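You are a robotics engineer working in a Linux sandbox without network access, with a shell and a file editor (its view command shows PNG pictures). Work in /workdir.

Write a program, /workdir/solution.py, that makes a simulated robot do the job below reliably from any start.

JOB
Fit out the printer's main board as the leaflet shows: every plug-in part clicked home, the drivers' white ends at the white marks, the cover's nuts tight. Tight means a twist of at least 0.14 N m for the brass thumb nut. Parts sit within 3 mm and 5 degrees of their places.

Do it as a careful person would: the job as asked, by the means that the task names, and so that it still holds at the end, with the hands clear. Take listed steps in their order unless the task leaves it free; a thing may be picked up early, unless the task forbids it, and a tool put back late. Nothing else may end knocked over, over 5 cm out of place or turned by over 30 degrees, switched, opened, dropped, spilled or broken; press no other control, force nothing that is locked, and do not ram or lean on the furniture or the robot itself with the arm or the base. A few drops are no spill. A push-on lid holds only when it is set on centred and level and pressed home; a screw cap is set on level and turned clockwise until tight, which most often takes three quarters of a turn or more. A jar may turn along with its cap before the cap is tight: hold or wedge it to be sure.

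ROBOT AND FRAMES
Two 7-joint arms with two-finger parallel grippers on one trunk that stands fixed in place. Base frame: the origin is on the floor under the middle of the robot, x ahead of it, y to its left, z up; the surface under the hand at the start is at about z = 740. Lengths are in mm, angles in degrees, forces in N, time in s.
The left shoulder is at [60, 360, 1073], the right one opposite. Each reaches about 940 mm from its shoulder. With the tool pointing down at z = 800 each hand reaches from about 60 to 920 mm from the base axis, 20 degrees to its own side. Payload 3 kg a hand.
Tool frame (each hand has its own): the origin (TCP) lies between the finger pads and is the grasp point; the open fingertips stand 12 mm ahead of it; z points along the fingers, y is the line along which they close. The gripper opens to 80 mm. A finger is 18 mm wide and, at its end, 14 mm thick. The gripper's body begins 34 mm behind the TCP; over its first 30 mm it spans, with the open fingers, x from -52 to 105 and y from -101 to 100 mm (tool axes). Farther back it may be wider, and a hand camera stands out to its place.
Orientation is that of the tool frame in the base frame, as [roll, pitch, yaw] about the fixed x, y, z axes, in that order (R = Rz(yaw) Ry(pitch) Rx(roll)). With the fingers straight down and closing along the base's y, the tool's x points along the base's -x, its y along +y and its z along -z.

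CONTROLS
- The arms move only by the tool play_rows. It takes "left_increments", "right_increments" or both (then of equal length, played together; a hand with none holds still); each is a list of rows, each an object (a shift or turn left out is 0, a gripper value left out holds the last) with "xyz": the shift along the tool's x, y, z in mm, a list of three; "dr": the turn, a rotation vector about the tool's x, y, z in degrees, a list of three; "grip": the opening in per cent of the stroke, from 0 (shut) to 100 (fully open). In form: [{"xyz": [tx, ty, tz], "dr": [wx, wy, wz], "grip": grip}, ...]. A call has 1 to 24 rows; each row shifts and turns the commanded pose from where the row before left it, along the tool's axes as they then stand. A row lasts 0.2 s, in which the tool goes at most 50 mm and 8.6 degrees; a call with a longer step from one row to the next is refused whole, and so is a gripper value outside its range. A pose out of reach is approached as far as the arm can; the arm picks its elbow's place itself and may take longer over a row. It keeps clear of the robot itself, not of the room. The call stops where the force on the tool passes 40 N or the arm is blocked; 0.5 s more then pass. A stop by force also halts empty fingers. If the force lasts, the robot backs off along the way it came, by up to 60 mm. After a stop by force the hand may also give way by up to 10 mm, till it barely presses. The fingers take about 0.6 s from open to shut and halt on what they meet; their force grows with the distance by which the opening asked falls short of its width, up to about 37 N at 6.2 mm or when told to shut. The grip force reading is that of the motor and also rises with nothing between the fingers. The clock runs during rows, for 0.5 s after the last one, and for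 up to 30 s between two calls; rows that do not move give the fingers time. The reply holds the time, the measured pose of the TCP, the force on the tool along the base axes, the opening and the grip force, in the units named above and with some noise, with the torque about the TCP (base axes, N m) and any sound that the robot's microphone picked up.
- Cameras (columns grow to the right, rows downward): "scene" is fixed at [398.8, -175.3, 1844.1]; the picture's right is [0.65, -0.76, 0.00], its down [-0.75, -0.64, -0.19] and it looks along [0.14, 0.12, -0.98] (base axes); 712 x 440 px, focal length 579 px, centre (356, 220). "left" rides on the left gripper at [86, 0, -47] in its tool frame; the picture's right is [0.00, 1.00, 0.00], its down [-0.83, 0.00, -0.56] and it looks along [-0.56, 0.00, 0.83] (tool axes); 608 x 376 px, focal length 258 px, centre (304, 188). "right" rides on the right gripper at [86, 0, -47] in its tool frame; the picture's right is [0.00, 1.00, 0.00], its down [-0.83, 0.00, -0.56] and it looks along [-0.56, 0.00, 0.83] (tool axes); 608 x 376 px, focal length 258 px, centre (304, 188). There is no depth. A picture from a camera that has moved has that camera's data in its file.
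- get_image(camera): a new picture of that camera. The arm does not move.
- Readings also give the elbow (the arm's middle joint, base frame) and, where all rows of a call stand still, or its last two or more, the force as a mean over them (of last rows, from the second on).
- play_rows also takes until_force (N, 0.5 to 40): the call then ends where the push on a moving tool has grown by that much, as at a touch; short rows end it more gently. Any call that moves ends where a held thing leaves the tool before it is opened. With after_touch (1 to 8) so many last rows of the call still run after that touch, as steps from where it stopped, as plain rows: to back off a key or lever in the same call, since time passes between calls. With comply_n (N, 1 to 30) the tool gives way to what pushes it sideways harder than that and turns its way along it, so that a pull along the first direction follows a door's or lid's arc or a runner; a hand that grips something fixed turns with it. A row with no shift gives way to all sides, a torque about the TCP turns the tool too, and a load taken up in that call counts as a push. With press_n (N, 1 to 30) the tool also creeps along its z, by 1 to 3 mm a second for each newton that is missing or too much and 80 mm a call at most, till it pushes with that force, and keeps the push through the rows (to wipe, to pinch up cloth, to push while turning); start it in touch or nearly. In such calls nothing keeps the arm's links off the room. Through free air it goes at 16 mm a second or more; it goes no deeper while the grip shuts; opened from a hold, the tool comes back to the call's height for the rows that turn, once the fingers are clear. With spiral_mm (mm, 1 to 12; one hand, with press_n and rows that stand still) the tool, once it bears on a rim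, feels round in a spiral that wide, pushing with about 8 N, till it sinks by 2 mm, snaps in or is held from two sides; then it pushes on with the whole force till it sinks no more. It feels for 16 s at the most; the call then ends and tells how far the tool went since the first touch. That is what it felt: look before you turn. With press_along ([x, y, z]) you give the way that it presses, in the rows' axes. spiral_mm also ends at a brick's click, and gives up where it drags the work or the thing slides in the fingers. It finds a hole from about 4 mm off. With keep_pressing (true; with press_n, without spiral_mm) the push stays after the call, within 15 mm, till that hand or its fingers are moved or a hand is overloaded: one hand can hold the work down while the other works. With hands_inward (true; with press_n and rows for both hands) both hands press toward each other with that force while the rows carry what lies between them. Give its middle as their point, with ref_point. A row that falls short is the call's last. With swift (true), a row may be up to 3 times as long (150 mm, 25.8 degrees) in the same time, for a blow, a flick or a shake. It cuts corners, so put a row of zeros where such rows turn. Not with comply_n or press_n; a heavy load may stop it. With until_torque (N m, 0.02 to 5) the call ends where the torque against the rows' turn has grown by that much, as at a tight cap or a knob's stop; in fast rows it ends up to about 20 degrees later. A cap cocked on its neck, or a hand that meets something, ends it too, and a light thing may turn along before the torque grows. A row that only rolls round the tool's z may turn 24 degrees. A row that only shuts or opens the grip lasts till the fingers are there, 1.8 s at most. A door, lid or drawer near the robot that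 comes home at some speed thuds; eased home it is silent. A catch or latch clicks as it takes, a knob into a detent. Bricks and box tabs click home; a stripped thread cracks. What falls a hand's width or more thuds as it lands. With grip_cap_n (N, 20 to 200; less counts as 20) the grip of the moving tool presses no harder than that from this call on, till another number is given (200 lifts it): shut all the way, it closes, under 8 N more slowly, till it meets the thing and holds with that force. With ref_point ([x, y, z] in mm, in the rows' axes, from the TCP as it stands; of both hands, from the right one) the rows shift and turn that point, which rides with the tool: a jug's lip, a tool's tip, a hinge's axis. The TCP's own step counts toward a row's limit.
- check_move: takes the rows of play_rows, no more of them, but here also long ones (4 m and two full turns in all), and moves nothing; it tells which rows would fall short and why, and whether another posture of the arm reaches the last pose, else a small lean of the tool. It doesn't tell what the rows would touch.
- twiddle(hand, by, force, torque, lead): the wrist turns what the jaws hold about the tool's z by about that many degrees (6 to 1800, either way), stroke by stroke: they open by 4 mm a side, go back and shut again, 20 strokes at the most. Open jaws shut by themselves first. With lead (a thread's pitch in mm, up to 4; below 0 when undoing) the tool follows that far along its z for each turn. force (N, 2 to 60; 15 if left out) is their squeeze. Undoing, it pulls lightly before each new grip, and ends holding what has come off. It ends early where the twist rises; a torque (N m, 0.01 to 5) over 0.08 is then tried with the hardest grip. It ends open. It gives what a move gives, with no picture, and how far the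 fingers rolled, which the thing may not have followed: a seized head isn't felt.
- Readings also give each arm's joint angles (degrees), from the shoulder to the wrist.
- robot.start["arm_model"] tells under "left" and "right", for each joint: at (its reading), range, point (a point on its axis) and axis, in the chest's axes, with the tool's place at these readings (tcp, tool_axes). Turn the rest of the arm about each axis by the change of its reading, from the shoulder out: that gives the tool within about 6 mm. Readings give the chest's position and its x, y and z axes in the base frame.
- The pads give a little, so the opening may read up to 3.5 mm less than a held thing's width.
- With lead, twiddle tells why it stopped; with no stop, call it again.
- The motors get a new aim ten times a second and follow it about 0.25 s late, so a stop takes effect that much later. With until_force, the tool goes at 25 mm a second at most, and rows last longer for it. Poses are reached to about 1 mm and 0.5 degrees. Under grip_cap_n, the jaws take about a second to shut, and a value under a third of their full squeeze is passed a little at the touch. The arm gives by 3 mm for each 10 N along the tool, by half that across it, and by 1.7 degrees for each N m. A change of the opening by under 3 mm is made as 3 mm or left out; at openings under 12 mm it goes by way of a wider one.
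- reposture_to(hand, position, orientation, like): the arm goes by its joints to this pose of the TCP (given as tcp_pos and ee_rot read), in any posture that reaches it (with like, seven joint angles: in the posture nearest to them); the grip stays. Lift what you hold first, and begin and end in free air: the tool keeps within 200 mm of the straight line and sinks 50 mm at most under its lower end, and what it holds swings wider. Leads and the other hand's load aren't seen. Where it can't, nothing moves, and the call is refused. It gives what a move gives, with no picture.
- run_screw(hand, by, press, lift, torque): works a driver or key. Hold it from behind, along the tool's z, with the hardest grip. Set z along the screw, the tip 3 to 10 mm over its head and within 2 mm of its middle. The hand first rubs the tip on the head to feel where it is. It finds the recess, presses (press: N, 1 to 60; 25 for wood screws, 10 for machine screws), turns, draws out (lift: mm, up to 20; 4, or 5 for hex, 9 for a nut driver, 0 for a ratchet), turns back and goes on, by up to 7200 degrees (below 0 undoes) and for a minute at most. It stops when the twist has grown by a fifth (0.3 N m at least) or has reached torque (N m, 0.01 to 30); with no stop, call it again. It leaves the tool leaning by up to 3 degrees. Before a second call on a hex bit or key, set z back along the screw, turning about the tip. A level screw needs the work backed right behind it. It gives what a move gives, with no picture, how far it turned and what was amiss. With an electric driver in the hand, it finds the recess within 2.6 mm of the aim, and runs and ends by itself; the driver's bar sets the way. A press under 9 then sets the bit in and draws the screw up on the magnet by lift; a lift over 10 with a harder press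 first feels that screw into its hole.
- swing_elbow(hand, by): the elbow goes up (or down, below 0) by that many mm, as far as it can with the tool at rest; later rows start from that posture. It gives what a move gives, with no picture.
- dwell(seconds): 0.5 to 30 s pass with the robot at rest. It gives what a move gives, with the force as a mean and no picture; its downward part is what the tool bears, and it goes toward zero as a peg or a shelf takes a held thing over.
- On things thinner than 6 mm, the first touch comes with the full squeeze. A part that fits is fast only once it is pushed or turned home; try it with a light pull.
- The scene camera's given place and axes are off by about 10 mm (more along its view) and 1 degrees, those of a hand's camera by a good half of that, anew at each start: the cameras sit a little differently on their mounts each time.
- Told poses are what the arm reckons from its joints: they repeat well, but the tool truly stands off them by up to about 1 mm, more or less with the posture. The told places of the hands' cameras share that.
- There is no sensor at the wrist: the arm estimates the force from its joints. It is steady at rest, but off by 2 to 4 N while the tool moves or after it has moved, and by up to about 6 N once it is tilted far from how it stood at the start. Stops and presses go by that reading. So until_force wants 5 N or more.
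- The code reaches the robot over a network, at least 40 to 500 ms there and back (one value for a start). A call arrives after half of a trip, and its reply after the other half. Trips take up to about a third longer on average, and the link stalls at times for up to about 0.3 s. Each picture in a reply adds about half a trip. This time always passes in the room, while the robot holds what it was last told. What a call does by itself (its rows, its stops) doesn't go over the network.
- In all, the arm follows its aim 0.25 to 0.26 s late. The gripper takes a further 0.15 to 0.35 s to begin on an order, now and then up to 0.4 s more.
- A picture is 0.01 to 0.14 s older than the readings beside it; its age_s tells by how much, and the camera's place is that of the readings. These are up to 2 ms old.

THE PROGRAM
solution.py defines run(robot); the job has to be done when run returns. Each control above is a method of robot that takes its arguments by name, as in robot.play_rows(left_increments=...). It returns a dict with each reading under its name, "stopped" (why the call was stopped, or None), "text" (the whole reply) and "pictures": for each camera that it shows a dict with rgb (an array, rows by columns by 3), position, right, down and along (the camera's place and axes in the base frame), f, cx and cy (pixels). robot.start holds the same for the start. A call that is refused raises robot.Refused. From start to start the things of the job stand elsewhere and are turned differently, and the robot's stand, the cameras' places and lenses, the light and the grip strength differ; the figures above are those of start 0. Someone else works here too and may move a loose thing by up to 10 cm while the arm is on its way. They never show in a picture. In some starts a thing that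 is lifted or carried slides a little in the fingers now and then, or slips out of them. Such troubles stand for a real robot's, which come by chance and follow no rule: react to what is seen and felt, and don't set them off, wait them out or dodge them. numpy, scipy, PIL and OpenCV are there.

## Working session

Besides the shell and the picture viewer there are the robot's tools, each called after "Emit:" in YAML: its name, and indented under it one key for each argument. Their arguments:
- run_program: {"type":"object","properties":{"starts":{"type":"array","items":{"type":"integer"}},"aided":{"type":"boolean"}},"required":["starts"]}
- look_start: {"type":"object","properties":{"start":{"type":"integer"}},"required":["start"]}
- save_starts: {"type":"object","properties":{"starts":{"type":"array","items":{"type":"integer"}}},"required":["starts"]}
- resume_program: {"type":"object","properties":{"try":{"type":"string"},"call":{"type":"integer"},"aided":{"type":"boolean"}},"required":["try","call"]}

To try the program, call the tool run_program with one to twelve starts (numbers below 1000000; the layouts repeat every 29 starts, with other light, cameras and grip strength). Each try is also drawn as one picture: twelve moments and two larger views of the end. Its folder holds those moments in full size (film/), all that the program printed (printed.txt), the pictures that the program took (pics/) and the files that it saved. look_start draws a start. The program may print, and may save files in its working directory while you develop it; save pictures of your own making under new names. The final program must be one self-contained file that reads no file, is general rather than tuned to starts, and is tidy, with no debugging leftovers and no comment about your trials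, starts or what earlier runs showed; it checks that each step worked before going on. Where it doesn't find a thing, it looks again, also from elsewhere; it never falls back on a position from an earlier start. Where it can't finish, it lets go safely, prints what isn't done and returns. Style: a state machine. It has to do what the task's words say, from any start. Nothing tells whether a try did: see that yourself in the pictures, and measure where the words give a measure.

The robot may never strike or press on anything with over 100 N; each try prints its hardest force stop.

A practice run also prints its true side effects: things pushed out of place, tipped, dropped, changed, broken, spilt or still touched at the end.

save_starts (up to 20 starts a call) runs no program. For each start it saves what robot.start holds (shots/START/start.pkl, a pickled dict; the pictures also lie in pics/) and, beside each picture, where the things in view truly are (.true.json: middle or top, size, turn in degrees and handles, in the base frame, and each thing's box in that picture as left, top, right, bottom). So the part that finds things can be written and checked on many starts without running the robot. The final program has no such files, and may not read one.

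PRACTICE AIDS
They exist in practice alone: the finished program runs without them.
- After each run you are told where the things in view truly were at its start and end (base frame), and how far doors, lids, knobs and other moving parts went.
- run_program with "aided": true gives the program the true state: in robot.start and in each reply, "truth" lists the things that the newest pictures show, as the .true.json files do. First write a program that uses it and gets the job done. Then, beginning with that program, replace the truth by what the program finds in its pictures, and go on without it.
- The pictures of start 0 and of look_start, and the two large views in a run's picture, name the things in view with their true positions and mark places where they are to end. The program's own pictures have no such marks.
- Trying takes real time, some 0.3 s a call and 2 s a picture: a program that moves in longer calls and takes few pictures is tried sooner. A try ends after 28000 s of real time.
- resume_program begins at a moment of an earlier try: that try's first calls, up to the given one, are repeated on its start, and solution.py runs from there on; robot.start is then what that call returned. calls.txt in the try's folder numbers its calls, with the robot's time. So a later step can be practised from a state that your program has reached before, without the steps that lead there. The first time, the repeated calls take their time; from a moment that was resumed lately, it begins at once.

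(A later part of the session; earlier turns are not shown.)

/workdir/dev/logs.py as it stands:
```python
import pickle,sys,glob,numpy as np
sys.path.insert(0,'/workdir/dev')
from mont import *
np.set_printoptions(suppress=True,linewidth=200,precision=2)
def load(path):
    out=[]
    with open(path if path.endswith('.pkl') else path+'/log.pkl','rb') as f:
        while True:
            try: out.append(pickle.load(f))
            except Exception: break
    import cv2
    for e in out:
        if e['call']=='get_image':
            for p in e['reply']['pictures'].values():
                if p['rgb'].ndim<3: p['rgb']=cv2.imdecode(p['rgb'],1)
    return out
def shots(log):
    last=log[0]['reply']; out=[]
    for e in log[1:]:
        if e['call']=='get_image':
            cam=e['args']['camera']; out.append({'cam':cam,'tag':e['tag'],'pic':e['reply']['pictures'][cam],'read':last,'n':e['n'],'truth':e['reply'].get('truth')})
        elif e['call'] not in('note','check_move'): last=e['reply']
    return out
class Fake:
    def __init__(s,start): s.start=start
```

```bash
cd /workdir; cat src/b2_models.py src/b3_scene.py
```

```text
# ---------------------------------------------------------------------------------------------
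# The parts, the board and what else stands on the table
# ---------------------------------------------------------------------------------------------

UPRIGHT, INVERTED, ON_SIDE, ON_END, ON_OTHER_END = turn(), turn(x=180), turn(y=90), turn(x=90), turn(x=-90)


class Kind:
    """A kind of part. Its frame has the origin under its foot, z up as fitted and y as the fingers close.

    period: the turn about z after which it looks the same, zero if it is round
    rests: the ways it can lie on the table
    hold: the height of the TCP over its foot when it is held for fitting
    split: the height at which two hands meet when one passes it to the other
    """

    def __init__(self, name, colour, prisms, period, rests, hold, split):
        self.name, self.colour, self.period, self.rests = name, colour, period, rests
        self.hold, self.split = hold, split
        body = next(prism for prism in prisms if prism.colour == colour)
        self.middle = np.r_[0.0, 0.0, (body.low + body.high) / 2]
        self.shape, self.rough = Shape(prisms, max(1.0, np.ptp(prisms[-1].outline) / 50)), Shape(prisms, 3.0)
        self.size = np.ptp(Shape([prism for prism in prisms if prism.colour < ANY]).corners, axis=0)


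def fuse(name, colour):
    blades = [box(0.6, span, (0.2, 6.9), PALE) for span in ((-7.3, -2.0), (2.0, 7.3))]
    return Kind(name, colour, [box(4.6, 18.7, (6.9, 19.8), colour)] + blades, 180,
                [ON_SIDE, ON_END, INVERTED, UPRIGHT], 26.0, 13.0)


DRIVER = Kind("driver", BLUE, [box(13.4, (-5.5, 9.0), (8.8, 21.3), BLUE), box(13.8, (-9.8, -5.5), (8.8, 19.6), PALE),
                               box(15.0, 19.7, (7.8, 8.8), ANY), box(12.4, 17.4, (0.0, 7.8), DARK)],
              360, [UPRIGHT, ON_SIDE, ON_END, ON_OTHER_END, INVERTED], 23.0, 13.5)
RELAY = Kind("relay", YELLOW, [box(16.7, 20.7, (7.8, 25.2), YELLOW), box(14.4, 18.4, (0.0, 7.8), DARK)],
             180, [UPRIGHT, ON_SIDE, ON_END, INVERTED], 26.0, 15.5)
TERMINAL = Kind("terminal block", GREEN, [box(15.2, 12.1, (9.8, 22.3), GREEN), box(13.5, 8.6, (0.0, 9.8), GREEN)],
                180, [UPRIGHT, ON_SIDE, ON_END, INVERTED], 24.0, 15.0)
RED_FUSE, BLUE_FUSE = fuse("red fuse", RED), fuse("blue fuse", BLUE)
SLEEVE = Kind("sleeve", ORANGE, [cylinder(12.0, (0.0, 39.8), ORANGE)], 0, [UPRIGHT, ON_SIDE], 38.0, 24.0)
COVER = Kind("cover", DARK, [box(39.6, 39.6, (3.7, 23.4), DARK), box(169.8, 119.8, (0.0, 3.7), CLEAR)],
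             180, [UPRIGHT], 21.0, None)
NUT = Kind("nut", YELLOW, [cylinder(19.3, (5.0, 14.9), YELLOW), cylinder(10.7, (0.0, 5.0), YELLOW)],
           0, [UPRIGHT, INVERTED, ON_SIDE], 16.0, 10.0)
SMALL_KINDS = [DRIVER, RELAY, TERMINAL, RED_FUSE, BLUE_FUSE, SLEEVE, NUT]
PLUG_INS = [DRIVER, RELAY, TERMINAL, RED_FUSE, BLUE_FUSE]

# A seat: the pose of a fitted part on the board, and how far above it the part first meets the board.
Seat = namedtuple("Seat", "kind place entry")
BOARD_HEIGHT, POST_HEIGHT = 16.2, 50.5
POSTS = [(50.0, 75.0), (-50.0, -75.0), (50.0, -75.0), (-50.0, 75.0)]


def seat(kind, x, y, z, entry):
    return Seat(kind, shift(x, y, z) @ turn(z=-90), entry)


# The leaflet's steps in their order.
STEPS = [[seat(DRIVER, 20, y, 0, 7.2) for y in (56, 28, 0, -28, -56)],
         [seat(RELAY, -28, -50, 0, 7.5)],
         [seat(BLUE_FUSE, -28, -22, -0.5, 9.8)],
         [seat(RED_FUSE, -28, -3, -0.5, 9.8)],
         [seat(TERMINAL, -28, y, 0, 9.0) for y in (24, 52)],
         [seat(SLEEVE, x, y, 0, POST_HEIGHT) for x, y in POSTS],
         [seat(COVER, 0, 0, 40, POST_HEIGHT - 40)],
         [seat(NUT, x, y, 43, POST_HEIGHT - 43) for x, y in POSTS]]


def bare_board():
    prisms = [box(136.3, 186.2, (-15.7, -8.0), GREEN), box(120.0, 170.0, (-1.0, 0.0), GREEN),
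              box(23.7, 233.3, (-15.7, -12.3), GREEN)]
    label = {colour: box((-23.3, -14.9), 14.5, (0.0, 0.1), colour) for colour in (RED, BLUE)}
    sockets = {DRIVER: [box(22.4, 17.3, (0.0, 6.9), DARK), box((-19.35, -13.9), 16.4, (0.0, 0.1), PALE)],
               RELAY: [box(24.0, 20.0, (0.0, 7.3), PALE)],
               TERMINAL: [box(13.9, 18.9, (0.0, 8.8), GREEN)],
               RED_FUSE: [box(24.0, 10.7, (0.0, 9.4), RED), label[RED]],
               BLUE_FUSE: [box(24.0, 10.7, (0.0, 9.4), BLUE), label[BLUE]],
               SLEEVE: [cylinder(4.9, (0.0, POST_HEIGHT), ANY, 8)]}
    for kind, place, _ in itertools.chain(*STEPS):
        prisms += moved(sockets.get(kind, []), shift(*place[:2, 3]))
    return Shape(prisms, 3.0)


BOARD = bare_board()
TRAY = Shape([box(97.4, 169.0, (0.0, 5.8), PALE)]
             + [box((-37.0, -14.0), (y - 4.5, y + 4.5), (5.8, 14.0), ANY) for y in (-30, 30)]
             + [box((26.0, 30.0), (y - 2.0, y + 2.0), (5.8, 21.0), ANY) for y in (-66, -22, 22, 66)], 3.0)
# The leaflet's front: its frame has the origin in the middle of its foot and leans back with it.
LEAFLET = Shape([box((0.0, 2.0), 420.0, (0.0, 350.0), PALE)], 7.0)
LEAFLET_LEAN = turn(y=19)


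class PadLines:
    """The crisp edges of the two finger pads, in the tool frame."""
    SEGMENTS = np.array([[(8.64, 2.0, 10.35), (8.64, 8.0, 10.4)], [(8.64, 9.32, 8.0), (8.64, 9.39, -4.0)],
                         [(7.0, 7.97, -5.2), (-8.0, 7.97, -5.2)], [(-9.36, 1.5, -4.5), (-9.36, 7.5, -4.6)]])

    def __init__(self, gap):
        segments = np.concatenate([(self.SEGMENTS + (0, gap / 2, 0)) * (1, sign, 1) for sign in (-1, 1)])
        self.edges = Shape.table([(spread(start, end, 0.2), unit(end - start)) for start, end in segments])

    def edges_from(self, _):
        return self.edges


# ---------------------------------------------------------------------------------------------
# Finding things in pictures
# ---------------------------------------------------------------------------------------------

TABLE_ABOUT = 740.0


def from_above(views, corner, size, z, cell, blur):
    """The mean evidence for each colour on a level plane, and the plane's points. Rows run along x."""
    x, y = np.meshgrid(*(corner[k] + np.arange(0, size[k], cell) for k in (0, 1)), indexing="ij")
    points = np.stack([x, y, np.full_like(x, z)], -1)
    total, seen = np.zeros(x.shape + (len(GAIN),), np.float32), np.zeros(x.shape, np.float32)
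    for view in views:
        cells = view.cells(points)
        total += view.evidence[cells]
        seen += view.clear[cells]
    mean = total / (np.maximum(seen, 2)[..., None] * (GAIN - CLAIM))
    return cv2.blur(mean, tuple(int(side / cell) // 2 * 2 + 1 for side in blur[::-1])), points


def highest(values, points):
    return points[np.unravel_index(np.argmax(values), values.shape)]


def seeing(views, point, count):
    """The views that have a point nearest to their middle."""
    return sorted(views, key=lambda view: np.linalg.norm(view.pixels(point) - view.centre))[:count]


def find_board(views):
    """The rough pose of the board, or None."""
    maps = [from_above(views, (300, -500), (700, 1000), TABLE_ABOUT + 8, 4.0, (side, side)) for side in (120, 230)]
    middle = highest((maps[0][0] - maps[1][0])[..., GREEN], maps[0][1]) + UP * (BOARD_HEIGHT - 8)
    views = seeing(views, middle, 2)
    place = shift(*middle)
    for yaws, reach, step in ((range(0, 180, 15), 32, 8), (range(0, 360, 180), 8, 4), (range(-9, 10, 3), 6, 3)):
        _, share, place = best_place(BOARD, [turned(place, yaw) for yaw in yaws], views, level_offsets(reach, step))
    return place if share > 0.4 else None


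def pad_sightings(arm, views):
    return [(view, PadLines(view.gap), lambda values: inverse(arm.mount @ nudge(values)), np.ones_like(view.clear))
            for view in views]


def calibrate_on_pads(arm, views):
    """Corrects the place of an arm's camera by where it sees the open fingers."""
    mean = cv2.GaussianBlur(np.mean([view.rgb.mean(2) for view in views], 0), (0, 0), 1.5)
    contrast = np.sqrt(np.hypot(*np.gradient(mean)))
    points = apply(inverse(arm.mount), PadLines(views[0].gap).edges[0][::5])
    offsets = np.array([level_offsets(18, 0.9) + UP * depth for depth in range(-30, 31, 2)])
    scores = [View.sample(contrast, views[0].pixels(points - layer[:, None], np.eye(4))).sum(1) for layer in offsets]
    arm.mount = arm.mount @ shift(*highest(np.array(scores), offsets))
    values, _ = fit_edges(pad_sightings(arm, views), [2, 2, 2, 0.01, 0.01, 0.3], (5.0, 3.0, 2.0))
    arm.mount = arm.mount @ nudge(values)


def calibrate_on_board(arm, views, board):
    """Corrects the aim of an arm's camera; returns the board's pose as this arm reckons it, and the fit."""
    for steps in ((4, 4, 2, 2), (1, 1, 0.5)):
        board = climb(BOARD, board, views, np.eye(3), steps)
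        board = best_place(BOARD, [turned(board, yaw) for yaw in range(-4, 5)], views, level_offsets(1, 1))[2]

    def board_before(view):
        return lambda values: inverse(view.camera @ nudge(values)) @ board @ shift(*values[6:9]) @ turn(z=values[9])

    sightings = [(view, BOARD, board_before(view), view.clear) for view in views] + pad_sightings(arm, views)
    values, share = fit_edges(sightings, [2, 2, 2, 1, 1, 1, 5, 5, 5, 2], (7.0, 5.0, 4.0, 3.0, 2.0, 2.0))
    arm.mount = arm.mount @ nudge(values)
    return board @ shift(*values[6:9]) @ turn(z=values[9]), share


def fit_place(shape, place, views, spreads, reaches, masks=None):
    """Shifts a shape along, and turns it about, the base's axes till its edges fit. Gives its pose and the fit."""
    middle = apply(place, shape.corners).mean(0)

    def moved_by(values):
        return shift(*middle) @ nudge(values) @ shift(*-middle) @ place

    def before(view):
        to_camera = inverse(view.camera)
        return lambda values: to_camera @ moved_by(values)

    masks = masks or [view.clear for view in views]
    values, share = fit_edges([(view, shape, before(view), mask) for view, mask in zip(views, masks)], spreads, reaches)
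    return moved_by(values), share


def find_leaflet(views, board):
    """The pose of the leaflet, or None. Behind the board, the table ends at the white margin of its foot."""
    votes, points = from_above(views, board[:2, 3] + (80, -350), (260, 700), board[2, 3] - BOARD_HEIGHT, 2.0, (2, 2))
    pale, middle = votes[..., PALE], np.array(votes.shape[1::-1]) / 2
    lines = []
    for yaw in np.arange(-15.0, 15.1, 0.5):
        to_level = cv2.getRotationMatrix2D(tuple(middle), -yaw, 1.0)
        level = cv2.warpAffine(pale, to_level, pale.shape[::-1], borderMode=cv2.BORDER_REPLICATE)
        bands = cv2.blur(level, (211, 5))
        steps = bands[5:] - bands[:-5]
        row, column = np.unravel_index(steps.argmax(), steps.shape)
        foot = cv2.invertAffineTransform(to_level) @ (column, row + 2.5, 1)
        lines.append((steps[row, column], yaw, points[0, 0] + 2.0 * np.r_[foot[::-1], 0]))
    step, yaw, foot = max(lines, key=lambda line: line[0])
    return shift(*foot) @ turn(z=yaw) @ LEAFLET_LEAN if step > 0.5 else None


def find_tray(views, board):
    """The pose of the tray, which lies to the left of the board, or None."""
    level = board[2, 3] - BOARD_HEIGHT
    votes, points = from_above(views, board[:2, 3] + (-200, 100), (400, 400), level + 6, 4.0, (100, 170))
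    place = at_height(shift(*highest(votes[..., PALE], points)), level)
    views = seeing(views, place[:3, 3], 4)
    for yaws, reach, step in ((range(-40, 41, 10), 24, 8), (range(-6, 7, 2), 6, 3)):
        _, share, place = best_place(TRAY, [turned(place, yaw) for yaw in yaws], views, level_offsets(reach, step))
    return fit_place(TRAY, place, views, [4, 4, 0.1, 0.01, 0.01, 3], (5.0, 3.0, 2.0))[0] if share > 0.3 else None


class Part:
    """A loose part where it was last seen."""

    def __init__(self, kind, place, score=0.0, share=1.0, fit=0.0):
        self.kind, self.place, self.score, self.share, self.fit = kind, place, score, share, fit

    @property
    def centre(self):
        return apply(self.place, self.kind.middle)

    @property
    def bottom(self):
        return apply(self.place, self.kind.shape.corners)[:, 2].min()

    @property
    def upright(self):
        return self.place[2, 2] > 0.8

    def moved(self, change):
        """The part shifted by a pose's position and turned by its rotation about its own middle."""
        return Part(self.kind, shift(*self.centre) @ change @ shift(*-self.centre) @ self.place)

    def levelled(self):
        """The part turned on to its nearest face, and the angle of that turn."""
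        if self.kind.period or abs(self.place[2, 2]) > 0.7:
            axis = np.argmax(abs(self.place[2, :3]))
            upward = self.place[:3, axis] * np.sign(self.place[2, axis])
        else:
            upward = unit(UP - self.place[2, 2] * self.place[:3, 2])
        lean = np.degrees(np.arccos(min(upward[2], 1.0)))
        return self.moved(turn(*lean * unit(np.cross(upward, UP)))), lean

    def on_floor(self, floor):
        """The part as it comes to rest at a height."""
        level = self.levelled()[0]
        return level.moved(shift(z=floor - level.bottom))

    def stances(self):
        """The poses that the part cannot be told apart in. Lying, a round part has its y level."""
        if self.kind.period:
            return [self.place @ turn(z=angle) for angle in range(0, 360, self.kind.period)]
        if abs(self.place[2, 2]) > 0.7:
            return [self.place @ turn(z=angle) for angle in range(0, 360, 15)]
        place = self.place @ turn(z=heading(self.place[2]))
        ends = [place] + [place @ shift(z=self.kind.size[2]) @ turn(x=180)] * (self.kind is SLEEVE)
        return [end @ turn(z=angle) for end in ends for angle in (0, 180)]


def resting(kind, rotation, point):
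    """The pose of a part that is turned in a given way and rests on a point."""
    place = rotation @ shift(*-kind.middle)
    return shift(*point) @ shift(z=-apply(place, kind.shape.corners)[:, 2].min()) @ place


def guesses(kinds, views, point, all_rests):
    """Poses of parts resting near a point, the one that suits the colours best first."""
    found = []
    for kind in kinds:
        for rest in kind.rests if all_rests else kind.rests[:2]:
            period = kind.period if rest[2, 2] ** 2 > 0.5 else 180 if kind is SLEEVE else 360
            for first in range(0, max(period, 1), 90):
                places = [resting(kind, turn(z=yaw) @ rest, point) for yaw in range(first, first + 90, 18 if period else 90)]
                score, share, place = best_place(kind.rough, places, views, level_offsets(8, 2.7))
                found.append((score, kind, period, place))
    parts = []
    for _, kind, period, place in sorted(found, key=lambda item: -item[0])[:8]:
        options = [(climb(kind.rough, shift(z=rise) @ place, views, np.eye(3)[:2], (2.0, 2.0, 1.0)), 1 - 0.03 * rise)
                   for rise in (0, 3, 6)]
        place, trust = max(options, key=lambda option: agreement(kind.rough, option[0], views)[0] * option[1])
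        middle = shift(*apply(place, kind.middle))
        places = [middle @ turn(z=yaw) @ inverse(middle) @ place for yaw in (range(-12, 13, 6) if period else (0,))]
        score, share, place = best_place(kind.shape, places, views, level_offsets(1.0, 1.0))
        parts.append(Part(kind, place, score * trust, share))
    return sorted(parts, key=lambda part: -part.score)


def same_colour(colour):
    return [kind for kind in SMALL_KINDS if kind.colour == colour]


def settle(part, views, floor):
    """Fits a part to the edges of close pictures; one that lies about flat on its floor is laid on it."""
    kind = part.kind
    place, fit = fit_place(kind.shape, part.place, views, [3, 3, 3, 6, 6, 10], (5.0, 4.0, 3.0, 2.0, 2.0))
    level, lean = Part(kind, place).levelled()
    if lean < 12.0 and abs(level.bottom - floor) < 2.0:
        flat, flat_fit = fit_place(kind.shape, shift(z=floor - level.bottom) @ level.place, views,
                                   [2, 2, 0.1, 0.001, 0.001, 5], (3.0, 2.0, 2.0))
        if flat_fit > fit - 0.1:
            place, fit = flat, flat_fit
    score, most = agreement(kind.shape, place, views)
    aloft = max(abs(Part(kind, place).bottom - floor) - 1.0, 0.0)
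    return Part(kind, place, score[0] * (0.3 + fit) * (1 - 0.02 * aloft), score[0] / most[0], fit)


def find_small_parts(views, corner, size, world, all_rests):
    """The small parts in a rectangle of the table, roughly placed."""
    maps = [from_above(views, corner, size, world.table + height, 3.0, (9, 9)) for height in (4, 11, 18, 28)]
    votes, points = np.max([votes for votes, _ in maps], 0), maps[0][1]
    found = []
    for colour in (RED, ORANGE, YELLOW, GREEN, BLUE):
        layer = cv2.GaussianBlur(votes[..., colour], (0, 0), 1.0)
        for point in points[(layer > 0.12) & (layer == cv2.dilate(layer, np.ones((7, 7), np.uint8)))]:
            if not world.in_work_area(point):
                continue
            point = np.r_[point[:2], world.floor_at(point)]
            found.append(guesses(same_colour(colour), seeing(views, point, 3), point, all_rests)[0])
    parts, views = [], [view.copy() for view in views]
    for part in sorted(found, key=lambda part: -part.share):
        if share_of(part.kind.shape, part.place, seeing(views, part.centre, 3)) > 0.3 and world.in_work_area(part.centre):
            parts.append(part)
            for view in views:
                view.explain(part.kind.shape.prisms, part.place)
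    return parts


def examine(part, views, world):
    """The exact kind and pose of a roughly known small part."""
    point = np.r_[part.centre[:2], world.floor_at(part.centre)]
    options = guesses(same_colour(part.kind.colour), views, point, True)
    return max((settle(option, views, point[2]) for option in options if option.score > 0.6 * options[0].score),
               key=lambda option: option.score, default=None)


def find_cover(views, corner, size, world):
    """The cover in a rectangle of the table, or None. Its fan shows the place, its clear plate the turn."""
    (inner, points), (outer, _) = (from_above(views, corner, size, world.table + 20, 4.0, (side, side)) for side in (36, 80))
    allowed = world.in_work_area(points) & ~world.over_board(points)
    point = np.r_[highest((inner - outer)[..., DARK] * allowed, points)[:2], world.table]
    views = seeing(views, point, 3)
    places = [shift(*point) @ turn(z=yaw) for yaw in range(0, 90, 6)]
    _, share, place = best_place(COVER.rough, places, views, level_offsets(8, 2))
    fits = [fit_place(COVER.shape, turned(place, yaw), views, [3, 3, 0.3, 0.001, 0.001, 5], (8.0, 5.0, 3.0, 2.0, 2.0))
            for yaw in (-5, 0, 5, 85, 90, 95)]
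    place, fit = max(fits, key=lambda result: result[1])
    return Part(COVER, place, share=share, fit=fit) if share > 0.3 and fit > 0.2 else None


def gripped(kind, held):
    """A part in the tool's frame, after the pads have squared and centred it."""
    sideways = turn(x=90)
    place = inverse(sideways) @ Part(kind, sideways @ held).levelled()[0].place
    points = apply(place, kind.shape.points)
    between = points[(abs(points[:, 0]) < 9.0) & (points[:, 2] < max(11.0, points[:, 2].min() + 1)), 1]
    return Part(kind, shift(y=-(between.min() + between.max()) / 2) @ place if len(between) else place)


def find_in_hand(load, view):
    """A held part, in the tool's frame, as the hand's camera shows it. It may have slid or swung between the pads."""
    kind, to_camera = load.kind, inverse(view.arm.mount)

    def fitted(slide, swing, spreads):
        def slid(values):
            return shift(*values[:3]) @ shift(z=7) @ turn(y=swing + values[3]) @ shift(z=slide - 7) @ load.place

        values, fit = fit_edges([(view, kind.shape, lambda values: to_camera @ slid(values), view.clear)], spreads)
        return Part(kind, slid(values), share=share_of(kind.shape, view.tool @ slid(values), [view]), fit=fit)

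    options = [(fitted(slide, 0, [0.01, 0.3, 1.5, 0.01]), 0.1 * (slide != 0)) for slide in (0, -3, 3, 6, 9)]
    options += [(fitted(slide, swing, [0.3, 0.3, 2, 4]), 0.25) for slide in (0, 4) for swing in (-25, -10, 10, 25)]
    return max(options, key=lambda option: option[0].fit + option[0].share - option[1])[0]


def find_offered(part, views, giver):
    """A part in the fingers of one hand as the other hand's camera shows it."""
    masks = [view.clear * view.without_fingers(giver.tool, giver.gap) for view in views]
    place, fit = fit_place(part.kind.shape, part.place, views, [1.5, 1.5, 1.5, 4, 1, 1], (6.0, 4.0, 3.0, 2.0, 2.0), masks)
    return Part(part.kind, place, share=share_of(part.kind.shape, place, views), fit=fit)


def find_board_again(world, view, load):
    """The pose of the board as a close picture shows it past a held part."""
    mask = view.clear * ~view.silhouette(load.kind.shape.prisms, view.tool @ load.place, 3)
    return fit_place(world.assembly, world.board, [view], [1, 1, 0.02, 0.001, 0.001, 0.02], (4.0, 3.0, 2.0), [mask])[0]


def find_fitted(kind, place, views):
    """A part at or above its seat, as pictures show it."""
    options = []
    for rise in (0, 4, 7, 10):
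        found, fit = fit_place(kind.shape, shift(z=rise) @ place, views, [0.3, 0.3, 0.7, 0.1, 0.1, 0.1], (3.0, 2.0, 2.0))
        options.append((Part(kind, found, share=share_of(kind.shape, found, views), fit=fit), 0.15 * (rise != 0)))
    return max(options, key=lambda option: option[0].fit + option[0].share - option[1])[0]
```

```bash
cd /workdir; cat src/b1_vision.py; cat dev/vis.py dev/logwrap.py dev/devrun.py
```

```text
# ---------------------------------------------------------------------------------------------
# Shapes: things made of upright prisms, sampled on their faces and along their edges
# ---------------------------------------------------------------------------------------------

RED, ORANGE, YELLOW, GREEN, BLUE, PALE, DARK, ANY, CLEAR = range(9)
Prism = namedtuple("Prism", "outline low high colour")


def box(x, y, z, colour):
    """A box from three ranges; a single number stands for a range of that size about zero."""
    x, y, z = (span if np.ndim(span) else (-span / 2, span / 2) for span in (x, y, z))
    return Prism(np.array([(x[0], y[0]), (x[1], y[0]), (x[1], y[1]), (x[0], y[1])], float), *z, colour)


def cylinder(diameter, z, colour, sides=20):
    angles = np.linspace(0, 2 * np.pi, sides, endpoint=False)
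    return Prism(diameter / 2 * np.c_[np.cos(angles), np.sin(angles)], *z, colour)


def moved(prisms, place):
    """The prisms at a place that leaves them upright."""
    return [Prism(prism.outline @ place[:2, :2].T + place[:2, 3], prism.low + place[2, 3], prism.high + place[2, 3],
                  prism.colour) for prism in prisms]


def spread(start, end, pitch):
    """Points in the middles of equal pieces of a line."""
    count = max(1, int(round(np.linalg.norm(np.subtract(end, start)) / pitch)))
    return np.linspace(start, end, 2 * count + 1)[1::2]


class Shape:
    def __init__(self, prisms, pitch=2.0):
        self.prisms = prisms
        planes, faces, edges, corners = [], [], [], []
        for prism in prisms:
            low, high = (np.c_[prism.outline, np.full(len(prism.outline), z)] for z in (prism.low, prism.high))
            sides = unit(np.cross(np.roll(low, -1, 0) - low, UP))
            if prism.colour != CLEAR:
                caps = [(0, 0, 1, -prism.high), (0, 0, -1, prism.low)]
                planes.append(np.r_[np.c_[sides, -np.sum(sides * low, 1)], caps])
            corners += [low, high]
            reach = prism.outline.min(0), prism.outline.max(0)
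            mesh = max(pitch, min(reach[1] - reach[0]) / 16)
            grid = np.array([(x, y, 0) for x in spread(reach[0][0], reach[1][0], mesh)
                             for y in spread(reach[0][1], reach[1][1], mesh)])
            cell = np.prod(reach[1] - reach[0]) / len(grid)
            grid = grid[(grid @ sides.T < np.sum(sides * low, 1)).all(1)]
            faces += [(grid + UP * prism.high, UP, cell, prism.colour), (grid + UP * prism.low, -UP, cell, prism.colour)]
            for k, side in enumerate(sides):
                way = low[(k + 1) % len(low)] - low[k]
                along, upright = spread(0 * way, way, pitch), spread(low[k], high[k], pitch)
                wall = (along[:, None] + upright).reshape(-1, 3)
                faces.append((wall, side, np.linalg.norm(way) * (prism.high - prism.low) / len(wall), prism.colour))
                edges += [(high[k] + along, unit(way), side, UP), (upright, UP, side, sides[k - 1])]
                if prism.high - prism.low > 1.0:
                    edges.append((low[k] + along, unit(way), side, -UP))
        self.planes = np.concatenate(planes)
        self.first_planes = np.cumsum([0] + [len(group) for group in planes[:-1]])
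        self.corners = np.concatenate(corners)
        self.faces, self.edges = self.table(faces), self.table(edges)
        self.points = np.concatenate([self.corners, self.edges[0], self.faces[0]])

    @staticmethod
    def table(groups):
        counts = [len(group[0]) for group in groups]
        columns = list(zip(*groups))
        return [np.concatenate(columns[0])] + [np.repeat(np.array(column), counts, 0) for column in columns[1:]]

    def open_to(self, points, eye):
        """Tells for points of the shape whether none of its prisms lies between them and an eye."""
        start = points @ self.planes[:, :3].T + self.planes[:, 3] + 0.05
        slope = self.planes[:, :3] @ eye + self.planes[:, 3] - start + 1e-9
        crossing = -start / slope
        enter = np.maximum.reduceat(np.where(slope < 0, crossing, 0), self.first_planes, 1)
        leave = np.minimum.reduceat(np.where(slope > 0, crossing, 1), self.first_planes, 1)
        return ~(np.maximum(enter, 0) < leave).any(1)

    def faces_from(self, eye):
        """The face points that an eye sees, with the solid angle and the colour of each."""
        points, normals, areas, colours = self.faces
        sight = eye - points
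        angles = areas * np.sum(normals * sight, 1) / np.linalg.norm(sight, axis=1) ** 3
        seen = np.flatnonzero((angles > 0) & (colours < ANY))
        seen = seen[self.open_to(points[seen] + 0.1 * normals[seen], eye)]
        return points[seen], angles[seen], colours[seen]

    def edges_from(self, eye):
        """The points and directions of the outlines and creases that an eye sees."""
        points, directions, one, other = self.edges
        front = [np.sum(normals * (eye - points), 1) > 0 for normals in (one, other)]
        crease = np.sum(one * other, 1) < 0.5
        seen = np.flatnonzero((front[0] != front[1]) | (front[0] & crease))
        seen = seen[self.open_to(points[seen], eye)]
        return points[seen], directions[seen]


# ---------------------------------------------------------------------------------------------
# Pictures
# ---------------------------------------------------------------------------------------------

TABLE_TINT = np.array([0.80, 0.955, 1.0], np.float32)
# What a matching pixel of each colour counts, and what it costs to claim any pixel.
GAIN = np.array([200, 200, 200, 200, 200, 130, 100], np.float32)
CLAIM = np.array([100, 100, 100, 100, 100, 50, 40], np.float32)
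# Corners of a finger's end and of its slanted root: x, y beyond the pad, z in the tool frame.
FINGER_END = list(itertools.product((-9.5, 9.5), (0.0, 14.5), (-6.0, 11.0)))
FINGER_ROOT = (list(itertools.product((-10.0, 10.0), (7.0, 17.0), (-5.0,)))
               + list(itertools.product((-11.0, 11.0), (14.0, 27.0), (-24.0, -34.0))))


def ramp(values, start, end):
    return np.clip((values - start) / (end - start), 0, 1)


class View:
    """A picture of a hand's camera, with the pose and opening that the hand had."""

    def __init__(self, arm, picture):
        self.arm, self.tool, self.gap = arm, arm.tool, arm.gap
        self.rgb = np.asarray(picture["rgb"], np.float32)
        self.size = np.array(self.rgb.shape[1::-1])
        self.focal, self.centre = picture["f"], np.array([picture["cx"], picture["cy"]]) - 0.5

    @cached_property
    def evidence(self):
        """What each pixel says for each colour: above zero for it, below zero against it."""
        return ((GAIN * self.colour_shares() - CLAIM) * self.clear[..., None]).astype(np.int8)

    def copy(self):
        """The same view with evidence of its own."""
        twin = copy.copy(self)
        twin.evidence = self.evidence.copy()
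        return twin

    @property
    def camera(self):
        return self.tool @ self.arm.mount

    def pixels(self, points, to_camera=None):
        points = apply(inverse(self.camera) if to_camera is None else to_camera, points)
        return self.focal * points[..., :2] / np.maximum(points[..., 2:], 1.0) + self.centre

    def cells(self, points):
        """The rows and columns of points; those outside the picture fall on its border, which is masked."""
        pixels = np.clip(self.pixels(points) + 0.5, 0, self.size - 1).astype(int)
        return pixels[..., 1], pixels[..., 0]

    @staticmethod
    def sample(image, pixels):
        """The image's values at pixel places, zero outside of it."""
        places = np.clip(pixels, -9, 9999).astype(np.float32)
        values = cv2.remap(image, places.reshape(len(places), -1, 2), None, cv2.INTER_LINEAR)
        return values.reshape(pixels.shape[:-1] + image.shape[2:])

    def outline(self, mask, points, value):
        hull = cv2.convexHull(np.round(np.clip(self.pixels(points), -3000, 3000)).astype(np.int32))
        cv2.fillConvexPoly(mask, hull, value)

    def silhouette(self, prisms, place, rim):
        """A mask of the pixels that prisms cover, widened by a rim."""
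        mask = np.zeros(self.rgb.shape[:2], np.uint8)
        for outline, low, high, colour in prisms:
            if colour != CLEAR:
                self.outline(mask, apply(place, [(x, y, z) for x, y in outline for z in (low, high)]), 1)
        return cv2.dilate(mask, np.ones((2 * rim + 1, 2 * rim + 1), np.uint8)) > 0

    def explain(self, prisms, place):
        """Takes the colours of a known thing out of the evidence for others."""
        for colour in {prism.colour for prism in prisms} - {ANY, CLEAR}:
            mask = self.silhouette([prism for prism in prisms if prism.colour == colour], place, 1)
            layer = self.evidence[..., colour]
            layer[mask] = np.minimum(layer[mask], 0)

    def without_fingers(self, tool, gap):
        """One where neither a finger of a hand nor the picture's border is."""
        mask = np.ones(self.rgb.shape[:2], np.float32)
        for sign, corners in itertools.product((-1, 1), (FINGER_END, FINGER_ROOT)):
            self.outline(mask, apply(tool, np.add(corners, (0, gap / 2, 0)) * (1, sign, 1)), 0)
        return cv2.erode(mask, np.ones((5, 5), np.uint8), borderValue=0)

    @cached_property
    def clear(self):
        return self.without_fingers(self.tool, self.gap)

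    def colour_shares(self):
        """How well each pixel fits each colour, after the table's tint has set the white balance."""
        smooth = cv2.GaussianBlur(self.rgb, (0, 0), 0.6)
        some = smooth[::4, ::4].reshape(-1, 3) + 1
        ratios = some[:, :2] / some[:, 2:]
        table = some[(abs(ratios - TABLE_TINT[:2]) < (0.2, 0.12)).all(1) & (ratios[:, 0] < 0.95 * ratios[:, 1])
                     & (some[:, 2] > 50)]
        if len(table) < 0.05 * len(some):
            table = np.median(some[:, 2]) * TABLE_TINT[None]
        tint = np.median(table / table[:, 2:], 0)
        red, green, blue = cv2.split(smooth * (TABLE_TINT / tint / np.percentile(table[:, 2], 65)).astype(np.float32))
        top, low = np.maximum(np.maximum(red, green), blue), np.minimum(green, blue)
        scale = np.maximum(top + 0.1, 0.45)
        warm = ramp((red - low) / scale, 0.14, 0.26) * ramp((red - green) / scale, -0.12, -0.03)
        hue = (green - blue) / np.maximum(red - low, 0.01)
        past_red, past_orange = ramp(hue, 0.1, 0.22), ramp(hue, 0.48, 0.62)
        grey = ramp((np.maximum(green, blue) - red) / scale, 0.13, 0.06) * (1 - warm) * ramp(top, 0.35, 0.5)
        return cv2.merge([warm * (1 - past_red) * ramp(hue, -0.6, -0.3), warm * past_red * (1 - past_orange),
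                          warm * past_orange, ramp((green - np.maximum(red, blue)) / scale, 0.03, 0.13),
                          ramp((blue - np.maximum(1.05 * green, red)) / scale, 0.06, 0.15), grey,
                          ramp(top, 0.45, 0.28)])


# ---------------------------------------------------------------------------------------------
# Fitting shapes to pictures
# ---------------------------------------------------------------------------------------------

def agreement(shape, place, views, offsets=np.zeros((1, 3))):
    """For shifted places of a shape: how many pixels speak for it, and how many could."""
    score, most = np.zeros(len(offsets)), np.full(len(offsets), 1e-6)
    for view in views:
        points, angles, colours = shape.faces_from(apply(inverse(place), view.camera[:3, 3]))
        rows, columns = view.cells(apply(place, points) + offsets[:, None])
        weights = view.clear[rows, columns] * angles * view.focal ** 2
        score += np.sum(weights * view.evidence[rows, columns, colours], 1)
        most += weights @ (GAIN - CLAIM)[colours]
    return score, most


def share_of(shape, place, views):
    """How well the colours suit a shape at a place, one at best."""
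    score, most = agreement(shape, place, views)
    return score[0] / most[0]


def level_offsets(reach, step):
    steps = np.arange(-reach, reach + step / 2, step)
    return np.array([(x, y, 0.0) for x in steps for y in steps])


def best_place(shape, places, views, offsets):
    """The best of some places, each tried with all offsets: its score, its share and itself."""
    results = []
    for place in places:
        score, most = agreement(shape, place, views, offsets)
        best = score.argmax()
        results.append((score[best], score[best] / most[best], shift(*offsets[best]) @ place))
    return max(results, key=lambda result: result[0])


def climb(shape, place, views, axes, steps):
    """Shifts a shape along some axes, in ever finer steps, to where it agrees best."""
    pattern = np.array(list(itertools.product((0, -1, 1), repeat=len(axes)))) @ axes
    for step in steps:
        place = best_place(shape, [place], views, step * pattern)[2]
    return place


def turned(place, angle):
    """A place turned about the upright through its origin."""
    return pose(turn(z=angle)[:3, :3] @ place[:3, :3], place[:3, 3])


def find_edges(view, shape, to_camera, reach, clear):
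    """Matches a shape's edges to the picture: points, normals, the lines found and their weights."""
    points, directions = shape.edges_from(inverse(to_camera)[:3, 3])
    pixels = view.pixels(points, to_camera)
    along = unit(view.pixels(points + 0.1 * directions, to_camera) - pixels)
    normals = along[:, ::-1] * (1, -1)
    steps = np.arange(-reach - 1.0, reach + 1.1, 0.5)
    probes = pixels[:, None] + normals[:, None] * steps[:, None]
    usable = (view.sample(clear, probes) > 0.99).all(1) if len(points) else np.zeros(0, bool)
    points, pixels, along, normals, probes = (item[usable] for item in (points, pixels, along, normals, probes))
    if not len(points):
        return points, normals, np.zeros(0), np.zeros(0)
    profiles = sum(view.sample(view.rgb, probes + side * along[:, None]) for side in (-1, 0, 1)) / 3
    slopes = np.linalg.norm(profiles[:, 2:] - profiles[:, :-2], axis=2)
    slopes = (slopes[:, :-2] + 2 * slopes[:, 1:-1] + slopes[:, 2:]) / 4
    steps = steps[2:-2]
    peaks = (slopes[:, 1:-1] >= slopes[:, :-2]) & (slopes[:, 1:-1] > slopes[:, 2:])
    merit = peaks * np.sqrt(slopes[:, 1:-1]) * np.exp(-0.5 * (steps[1:-1] / (0.6 * reach)) ** 2)
    index, best = np.arange(len(points)), merit.argmax(1) + 1
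    before, peak, after = (slopes[index, best + k] for k in (-1, 0, 1))
    found = steps[best] + np.clip(0.25 * (before - after) / np.minimum(before - 2 * peak + after, -1e-6), -0.5, 0.5)
    return points, normals, np.sum(pixels * normals, 1) + found, ramp(peak, 5.0, 25.0) * (merit.max(1) > 0)


def fit_edges(sightings, spreads, reaches=(4.0, 3.0, 2.0, 2.0), start=None):
    """Finds the values that lay shapes' edges on those of pictures.

    A sighting is a view, a shape, a function from the values to the shape's pose before the camera,
    and the mask of usable pixels. The spreads tell how far from zero each value may be expected.
    Returns the values and the share of the edges that were met.
    """
    spreads = np.asarray(spreads, float)
    values = np.zeros(len(spreads)) if start is None else np.array(start, float)
    for reach in reaches:
        matches = [find_edges(view, shape, where(values), reach, clear) for view, shape, where, clear in sightings]
        strength = np.concatenate([match[3] for match in matches])

        def misses(trial):
            return np.concatenate([np.sum(view.pixels(points, where(trial)) * normals, 1) - lines
                                   for (view, _, where, _), (points, normals, lines, _) in zip(sightings, matches)])

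        miss = misses(values)
        slopes = np.stack([(misses(values + step) - miss) / 0.01 for step in 0.01 * np.eye(len(values))], 1)
        change = np.zeros(len(values))
        for width in (reach, 0.5 * reach, 0.25 * reach, 0.25 * reach):
            weighted = slopes.T * strength / (1 + ((miss + slopes @ change) / width) ** 2) ** 2
            change = -np.linalg.solve(weighted @ slopes + np.diag(spreads ** -2), weighted @ miss + values / spreads ** 2)
        values = values + change
        miss = miss + slopes @ change
    return values, float(np.sum(strength * (abs(miss) < 0.8)) / max(len(miss), 1))
import sys,time; sys.path.insert(0,'/workdir/dev')
from logs import *
exec(''.join(open('/workdir/src/'+f).read() for f in sorted(__import__('os').listdir('/workdir/src')) if f.endswith('.py')))
def views_of(path,want=lambda s:True):
    log=load(path); arms={s:Arm(Fake(log[0]['reply']),s) for s in('left','right')}; out=[]
    for s in shots(log):
        if s['cam']=='scene' or not want(s): continue
        a=arms[s['cam']]; a.reply=s['read']; v=View(a,s['pic']); v.tag=s['tag']; v.truth=s['truth']; v.n=s['n']; out.append(v)
    return arms,out,log
PAL=np.array([[255,0,0],[255,130,0],[255,255,0],[0,200,0],[0,60,255],[255,255,255],[90,0,90]],float)
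def classes(v):
    c=v.colours; im=np.clip(c@PAL+(1-c.sum(-1,keepdims=True).clip(0,1))*60,0,255)*(0.4+.6*v.clear[...,None]); return im.astype('uint8')
def overlay(v,items,s=3,box=None,gamma=.8):
    """items: (shape, place)"""
    if box is None:
        px=np.concatenate([v.pixels(apply(p,sh.corners)) for sh,p in items]); lo=px.min(0)-8; hi=px.max(0)+8; box=[int(lo[0]),int(lo[1]),int(hi[0]),int(hi[1])]
    im=Image.fromarray((255*(v.rgb/255)**gamma).astype('uint8')).crop(box).resize(((box[2]-box[0])*s,(box[3]-box[1])*s),Image.BICUBIC); d=ImageDraw.Draw(im)
    for sh,p in items:
        pts,_=sh.edges_from(apply(inverse(p),v.camera[:3,3]))
        for u,w in (v.pixels(apply(p,pts))+.5-box[:2])*s: d.ellipse([u-1,w-1,u+.5,w+.5],fill=(255,0,255))
    return im
NAMES={'motor driver':DRIVER,'terminal block':TERMINAL,'yellow relay':RELAY,'red fuse':RED_FUSE,'blue fuse':BLUE_FUSE,'brass thumb nut':NUT,'spacer sleeve':SLEEVE,'fan cover':COVER}
def bbox_centre(p):
    c=p.kind.shape.corners; return apply(p.place,(c.min(0)+c.max(0))/2)
def tilt(p): return np.degrees(np.arccos(np.clip(p.place[2,2],-1,1)))
def yaw_true(p):
    return heading(p.place[:3,0]) if tilt(p)<45 else heading(p.place[:3,2])
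KINDS={k.name:k for k in SMALL_KINDS+[COVER]}
def replay(path):
    """yields state records with their views"""
    log=load(path); arms={s:Arm(Fake(log[0]['reply']),s) for s in('left','right')}; out=[]; last=log[0]['reply']
    for e in log[1:]:
        if e['call']=='note': 
            if 'state' in e: out.append(dict(e,views=[],calls=[],before=last))
        elif e['call']=='get_image':
            a=arms[e['args']['camera']]; a.reply=last; v=View(a,e['reply']['pictures'][a.side]); v.n=e['n']; v.truth=e['reply'].get('truth'); v.read=last; out[-1]['views'].append(v)
        else: last=e['reply']; out[-1]['calls'].append(e)
    for a,m,b in zip(arms.values(),out[-1]['mounts'],out[-1]['boards']): a.mount,a.board=m,b
    for r in out:
        r['A']=arms[r['arm']]; r['arms']=list(arms.values())
        for k in('load','part'):
            if r[k]: r[k]=Part(KINDS[r[k][0]],r[k][1])
    return out
def world_of(r):
    w=World.__new__(World); w.board=r['board']; w.leaflet,w.tray=r['furniture']; w.parts=[Part(KINDS[n],p) for n,p in r['parts']]
    w.assembly=Shape([Prism(*p) for p in r['prisms']],3.0) if r['prisms'] else BOARD
    return w


# ======== development wrapper: logs calls and pictures ========
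import pickle as _pickle, time as _time, os as _os
class _Spy:
    def __init__(s, robot):
        s._r = robot; s.start = robot.start; s.Refused = robot.Refused; s.n = 0; s.last = robot.start; s.tag = ''; s.hook = lambda *a: None
        s.f = open('log.pkl', 'wb')
        st = {k: v for k, v in robot.start.items() if k != 'pictures'}
        st['pictures'] = {c: {k: (np.array(v) if k == 'rgb' else v) for k, v in dict(p).items()} for c, p in robot.start['pictures'].items()}
        _pickle.dump({'call': 'start', 'reply': st}, s.f)
    def note(s, **k):
        _pickle.dump({'call': 'note', **k}, s.f); s.f.flush()
    def __getattr__(s, name):
        def call(**k):
            r = getattr(s._r, name)(**k); s.n += 1
            d = {a: b for a, b in r.items() if a != 'pictures'}
            if name == 'get_image':
                d['pictures'] = {c: {a: (cv2.imencode('.png', np.array(b))[1] if a == 'rgb' else b) for a, b in dict(p).items()} for c, p in r['pictures'].items()}
            _pickle.dump({'call': name, 'n': s.n, 'args': k, 'reply': d, 'tag': s.tag}, s.f); s.f.flush()
            s.hook(name, k, r)
            return r
        return call


# ======== development only: trace of the states ========
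np.set_printoptions(suppress=True, linewidth=200, precision=1)
def _pp(place):
    return '%s y%.0f t%.0f' % (place[:3, 3].round(1), heading(place[:3, 0]) if abs(place[2, 2]) > .7 else heading(place[:3, 2]), np.degrees(np.arccos(np.clip(place[2, 2], -1, 1))))
def _held(p):
    return '%s p%.1f' % (p.place[:3, 3].round(1), np.degrees(np.arctan2(p.place[0, 2], -p.place[2, 2])))
def _trace(robot):
    out = open('trace.txt', 'w')
    def say(*a): print(*a, file=out, flush=True)
    def wrap_state(name):
        f = getattr(Job, name)
        def g(self):
            robot.tag = name; n0 = robot.n; c0 = _time.process_time(); before = self.load
            robot.note(state=name, n=n0, arm=self.arm.side, mounts=[a.mount for a in self.arms], boards=[a.board for a in self.arms],
                       board=self.world and self.world.board, load=self.load and (self.load.kind.name, self.load.place),
                       part=self.part and (self.part.kind.name, self.part.place), place=self.place,
                       parts=self.world and [(p.kind.name, p.place) for p in self.world.parts],
                       prisms=self.world and [tuple(p) for p in self.world.assembly.prisms] if name in ('aim', 'check', 'look', 'survey') else None,
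                       furniture=self.world and (self.world.leaflet, self.world.tray), steps=[[s.place for s in st] for st in self.steps])
            r = f(self); x = ''
            if name in ('calibrate', 'survey') and self.world: x = '%d parts %s' % (len(self.world.parts), [_pp(a.board) for a in self.arms])
            if name == 'choose' and self.plan and self.seats: x = '%s %s %s o%.0f p%.0f' % (self.plan.part.kind.name, self.plan.part.centre.round(), self.plan.way.name, self.plan.grasp.opening - self.plan.grasp.width, pitch_of(self.plan.grasp.tool))
            if name in ('look', 'check') and self.part: x = '%s %s s%.2f f%.2f' % (self.part.kind.name, _pp(self.part.place), self.part.share, self.part.fit)
            if name in ('pick', 'hand_over', 'aim') and self.load: x = 'gap %.1f held %s s%.2f f%.2f' % (self.arm.gap, _held(self.load), self.load.share, self.load.fit)
            if name == 'aim' and self.load: x += ' seat %s board %s' % (self.place[:2, 3], (self.world.board - self.arm.board)[:3, 3].round(2))
            if name == 'insert' and self.load: x = 'off %s' % ((inverse(self.world.board) @ self.arm.tool @ self.load.place - self.place)[:3, 3].round(1))
            say('%4d t%4.0f c%4.1f %s %s>%s %s' % (n0, self.arm.reply['t'], _time.process_time() - c0, self.arm.side[0], name, r.name, x))
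            return r
        setattr(Job, name, g)
    for s in State:
        if s.name != 'END': wrap_state(s.name.lower())
    def wrap_fn(name, show):
        f = globals()[name]
        def g(*a, **k):
            r = f(*a, **k); say('        ', name, show(r, *a)); return r
        globals()[name] = g
    wrap_fn('find_offered', lambda r, p, *a: 'd %s rot %s s%.2f f%.2f' % ((r.centre - p.centre).round(1), rotation_vector(r.place @ inverse(p.place)).round(1), r.share, r.fit))
    wrap_fn('find_fitted', lambda r, k, p, *a: 'd %s s%.2f f%.2f' % ((r.place - p)[:3, 3].round(1), r.share, r.fit))
    wrap_fn('calibrate_on_board', lambda r, a, v, *b: '%d views fit %.2f' % (len(v), r[1]))
    def odd(name, k, r):
        text = [l for l in r['text'].split('\n') if not l.startswith(('left_', 'right_', 'chest', 't:')) and 'joints allow' not in l and 'stops so far' not in l and 'truth' not in l]
        if text and name != 'get_image':
            side = k.get('hand') or ('left' if 'left_increments' in k else 'right')
            say('        ', robot.n, name, {a: b for a, b in k.items() if a in ('by', 'torque', 'press_n', 'spiral_mm')}, r[side + '_tcp_pos'], ' | '.join(text)[:260])
    robot.hook = odd
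def run(robot):
    t0 = _time.time()
    robot = _Spy(robot); _trace(robot)
    job = Job(robot); job.run()
    print('real %.0f cpu %.0f calls %d' % (_time.time() - t0, _time.process_time(), robot.n))
```

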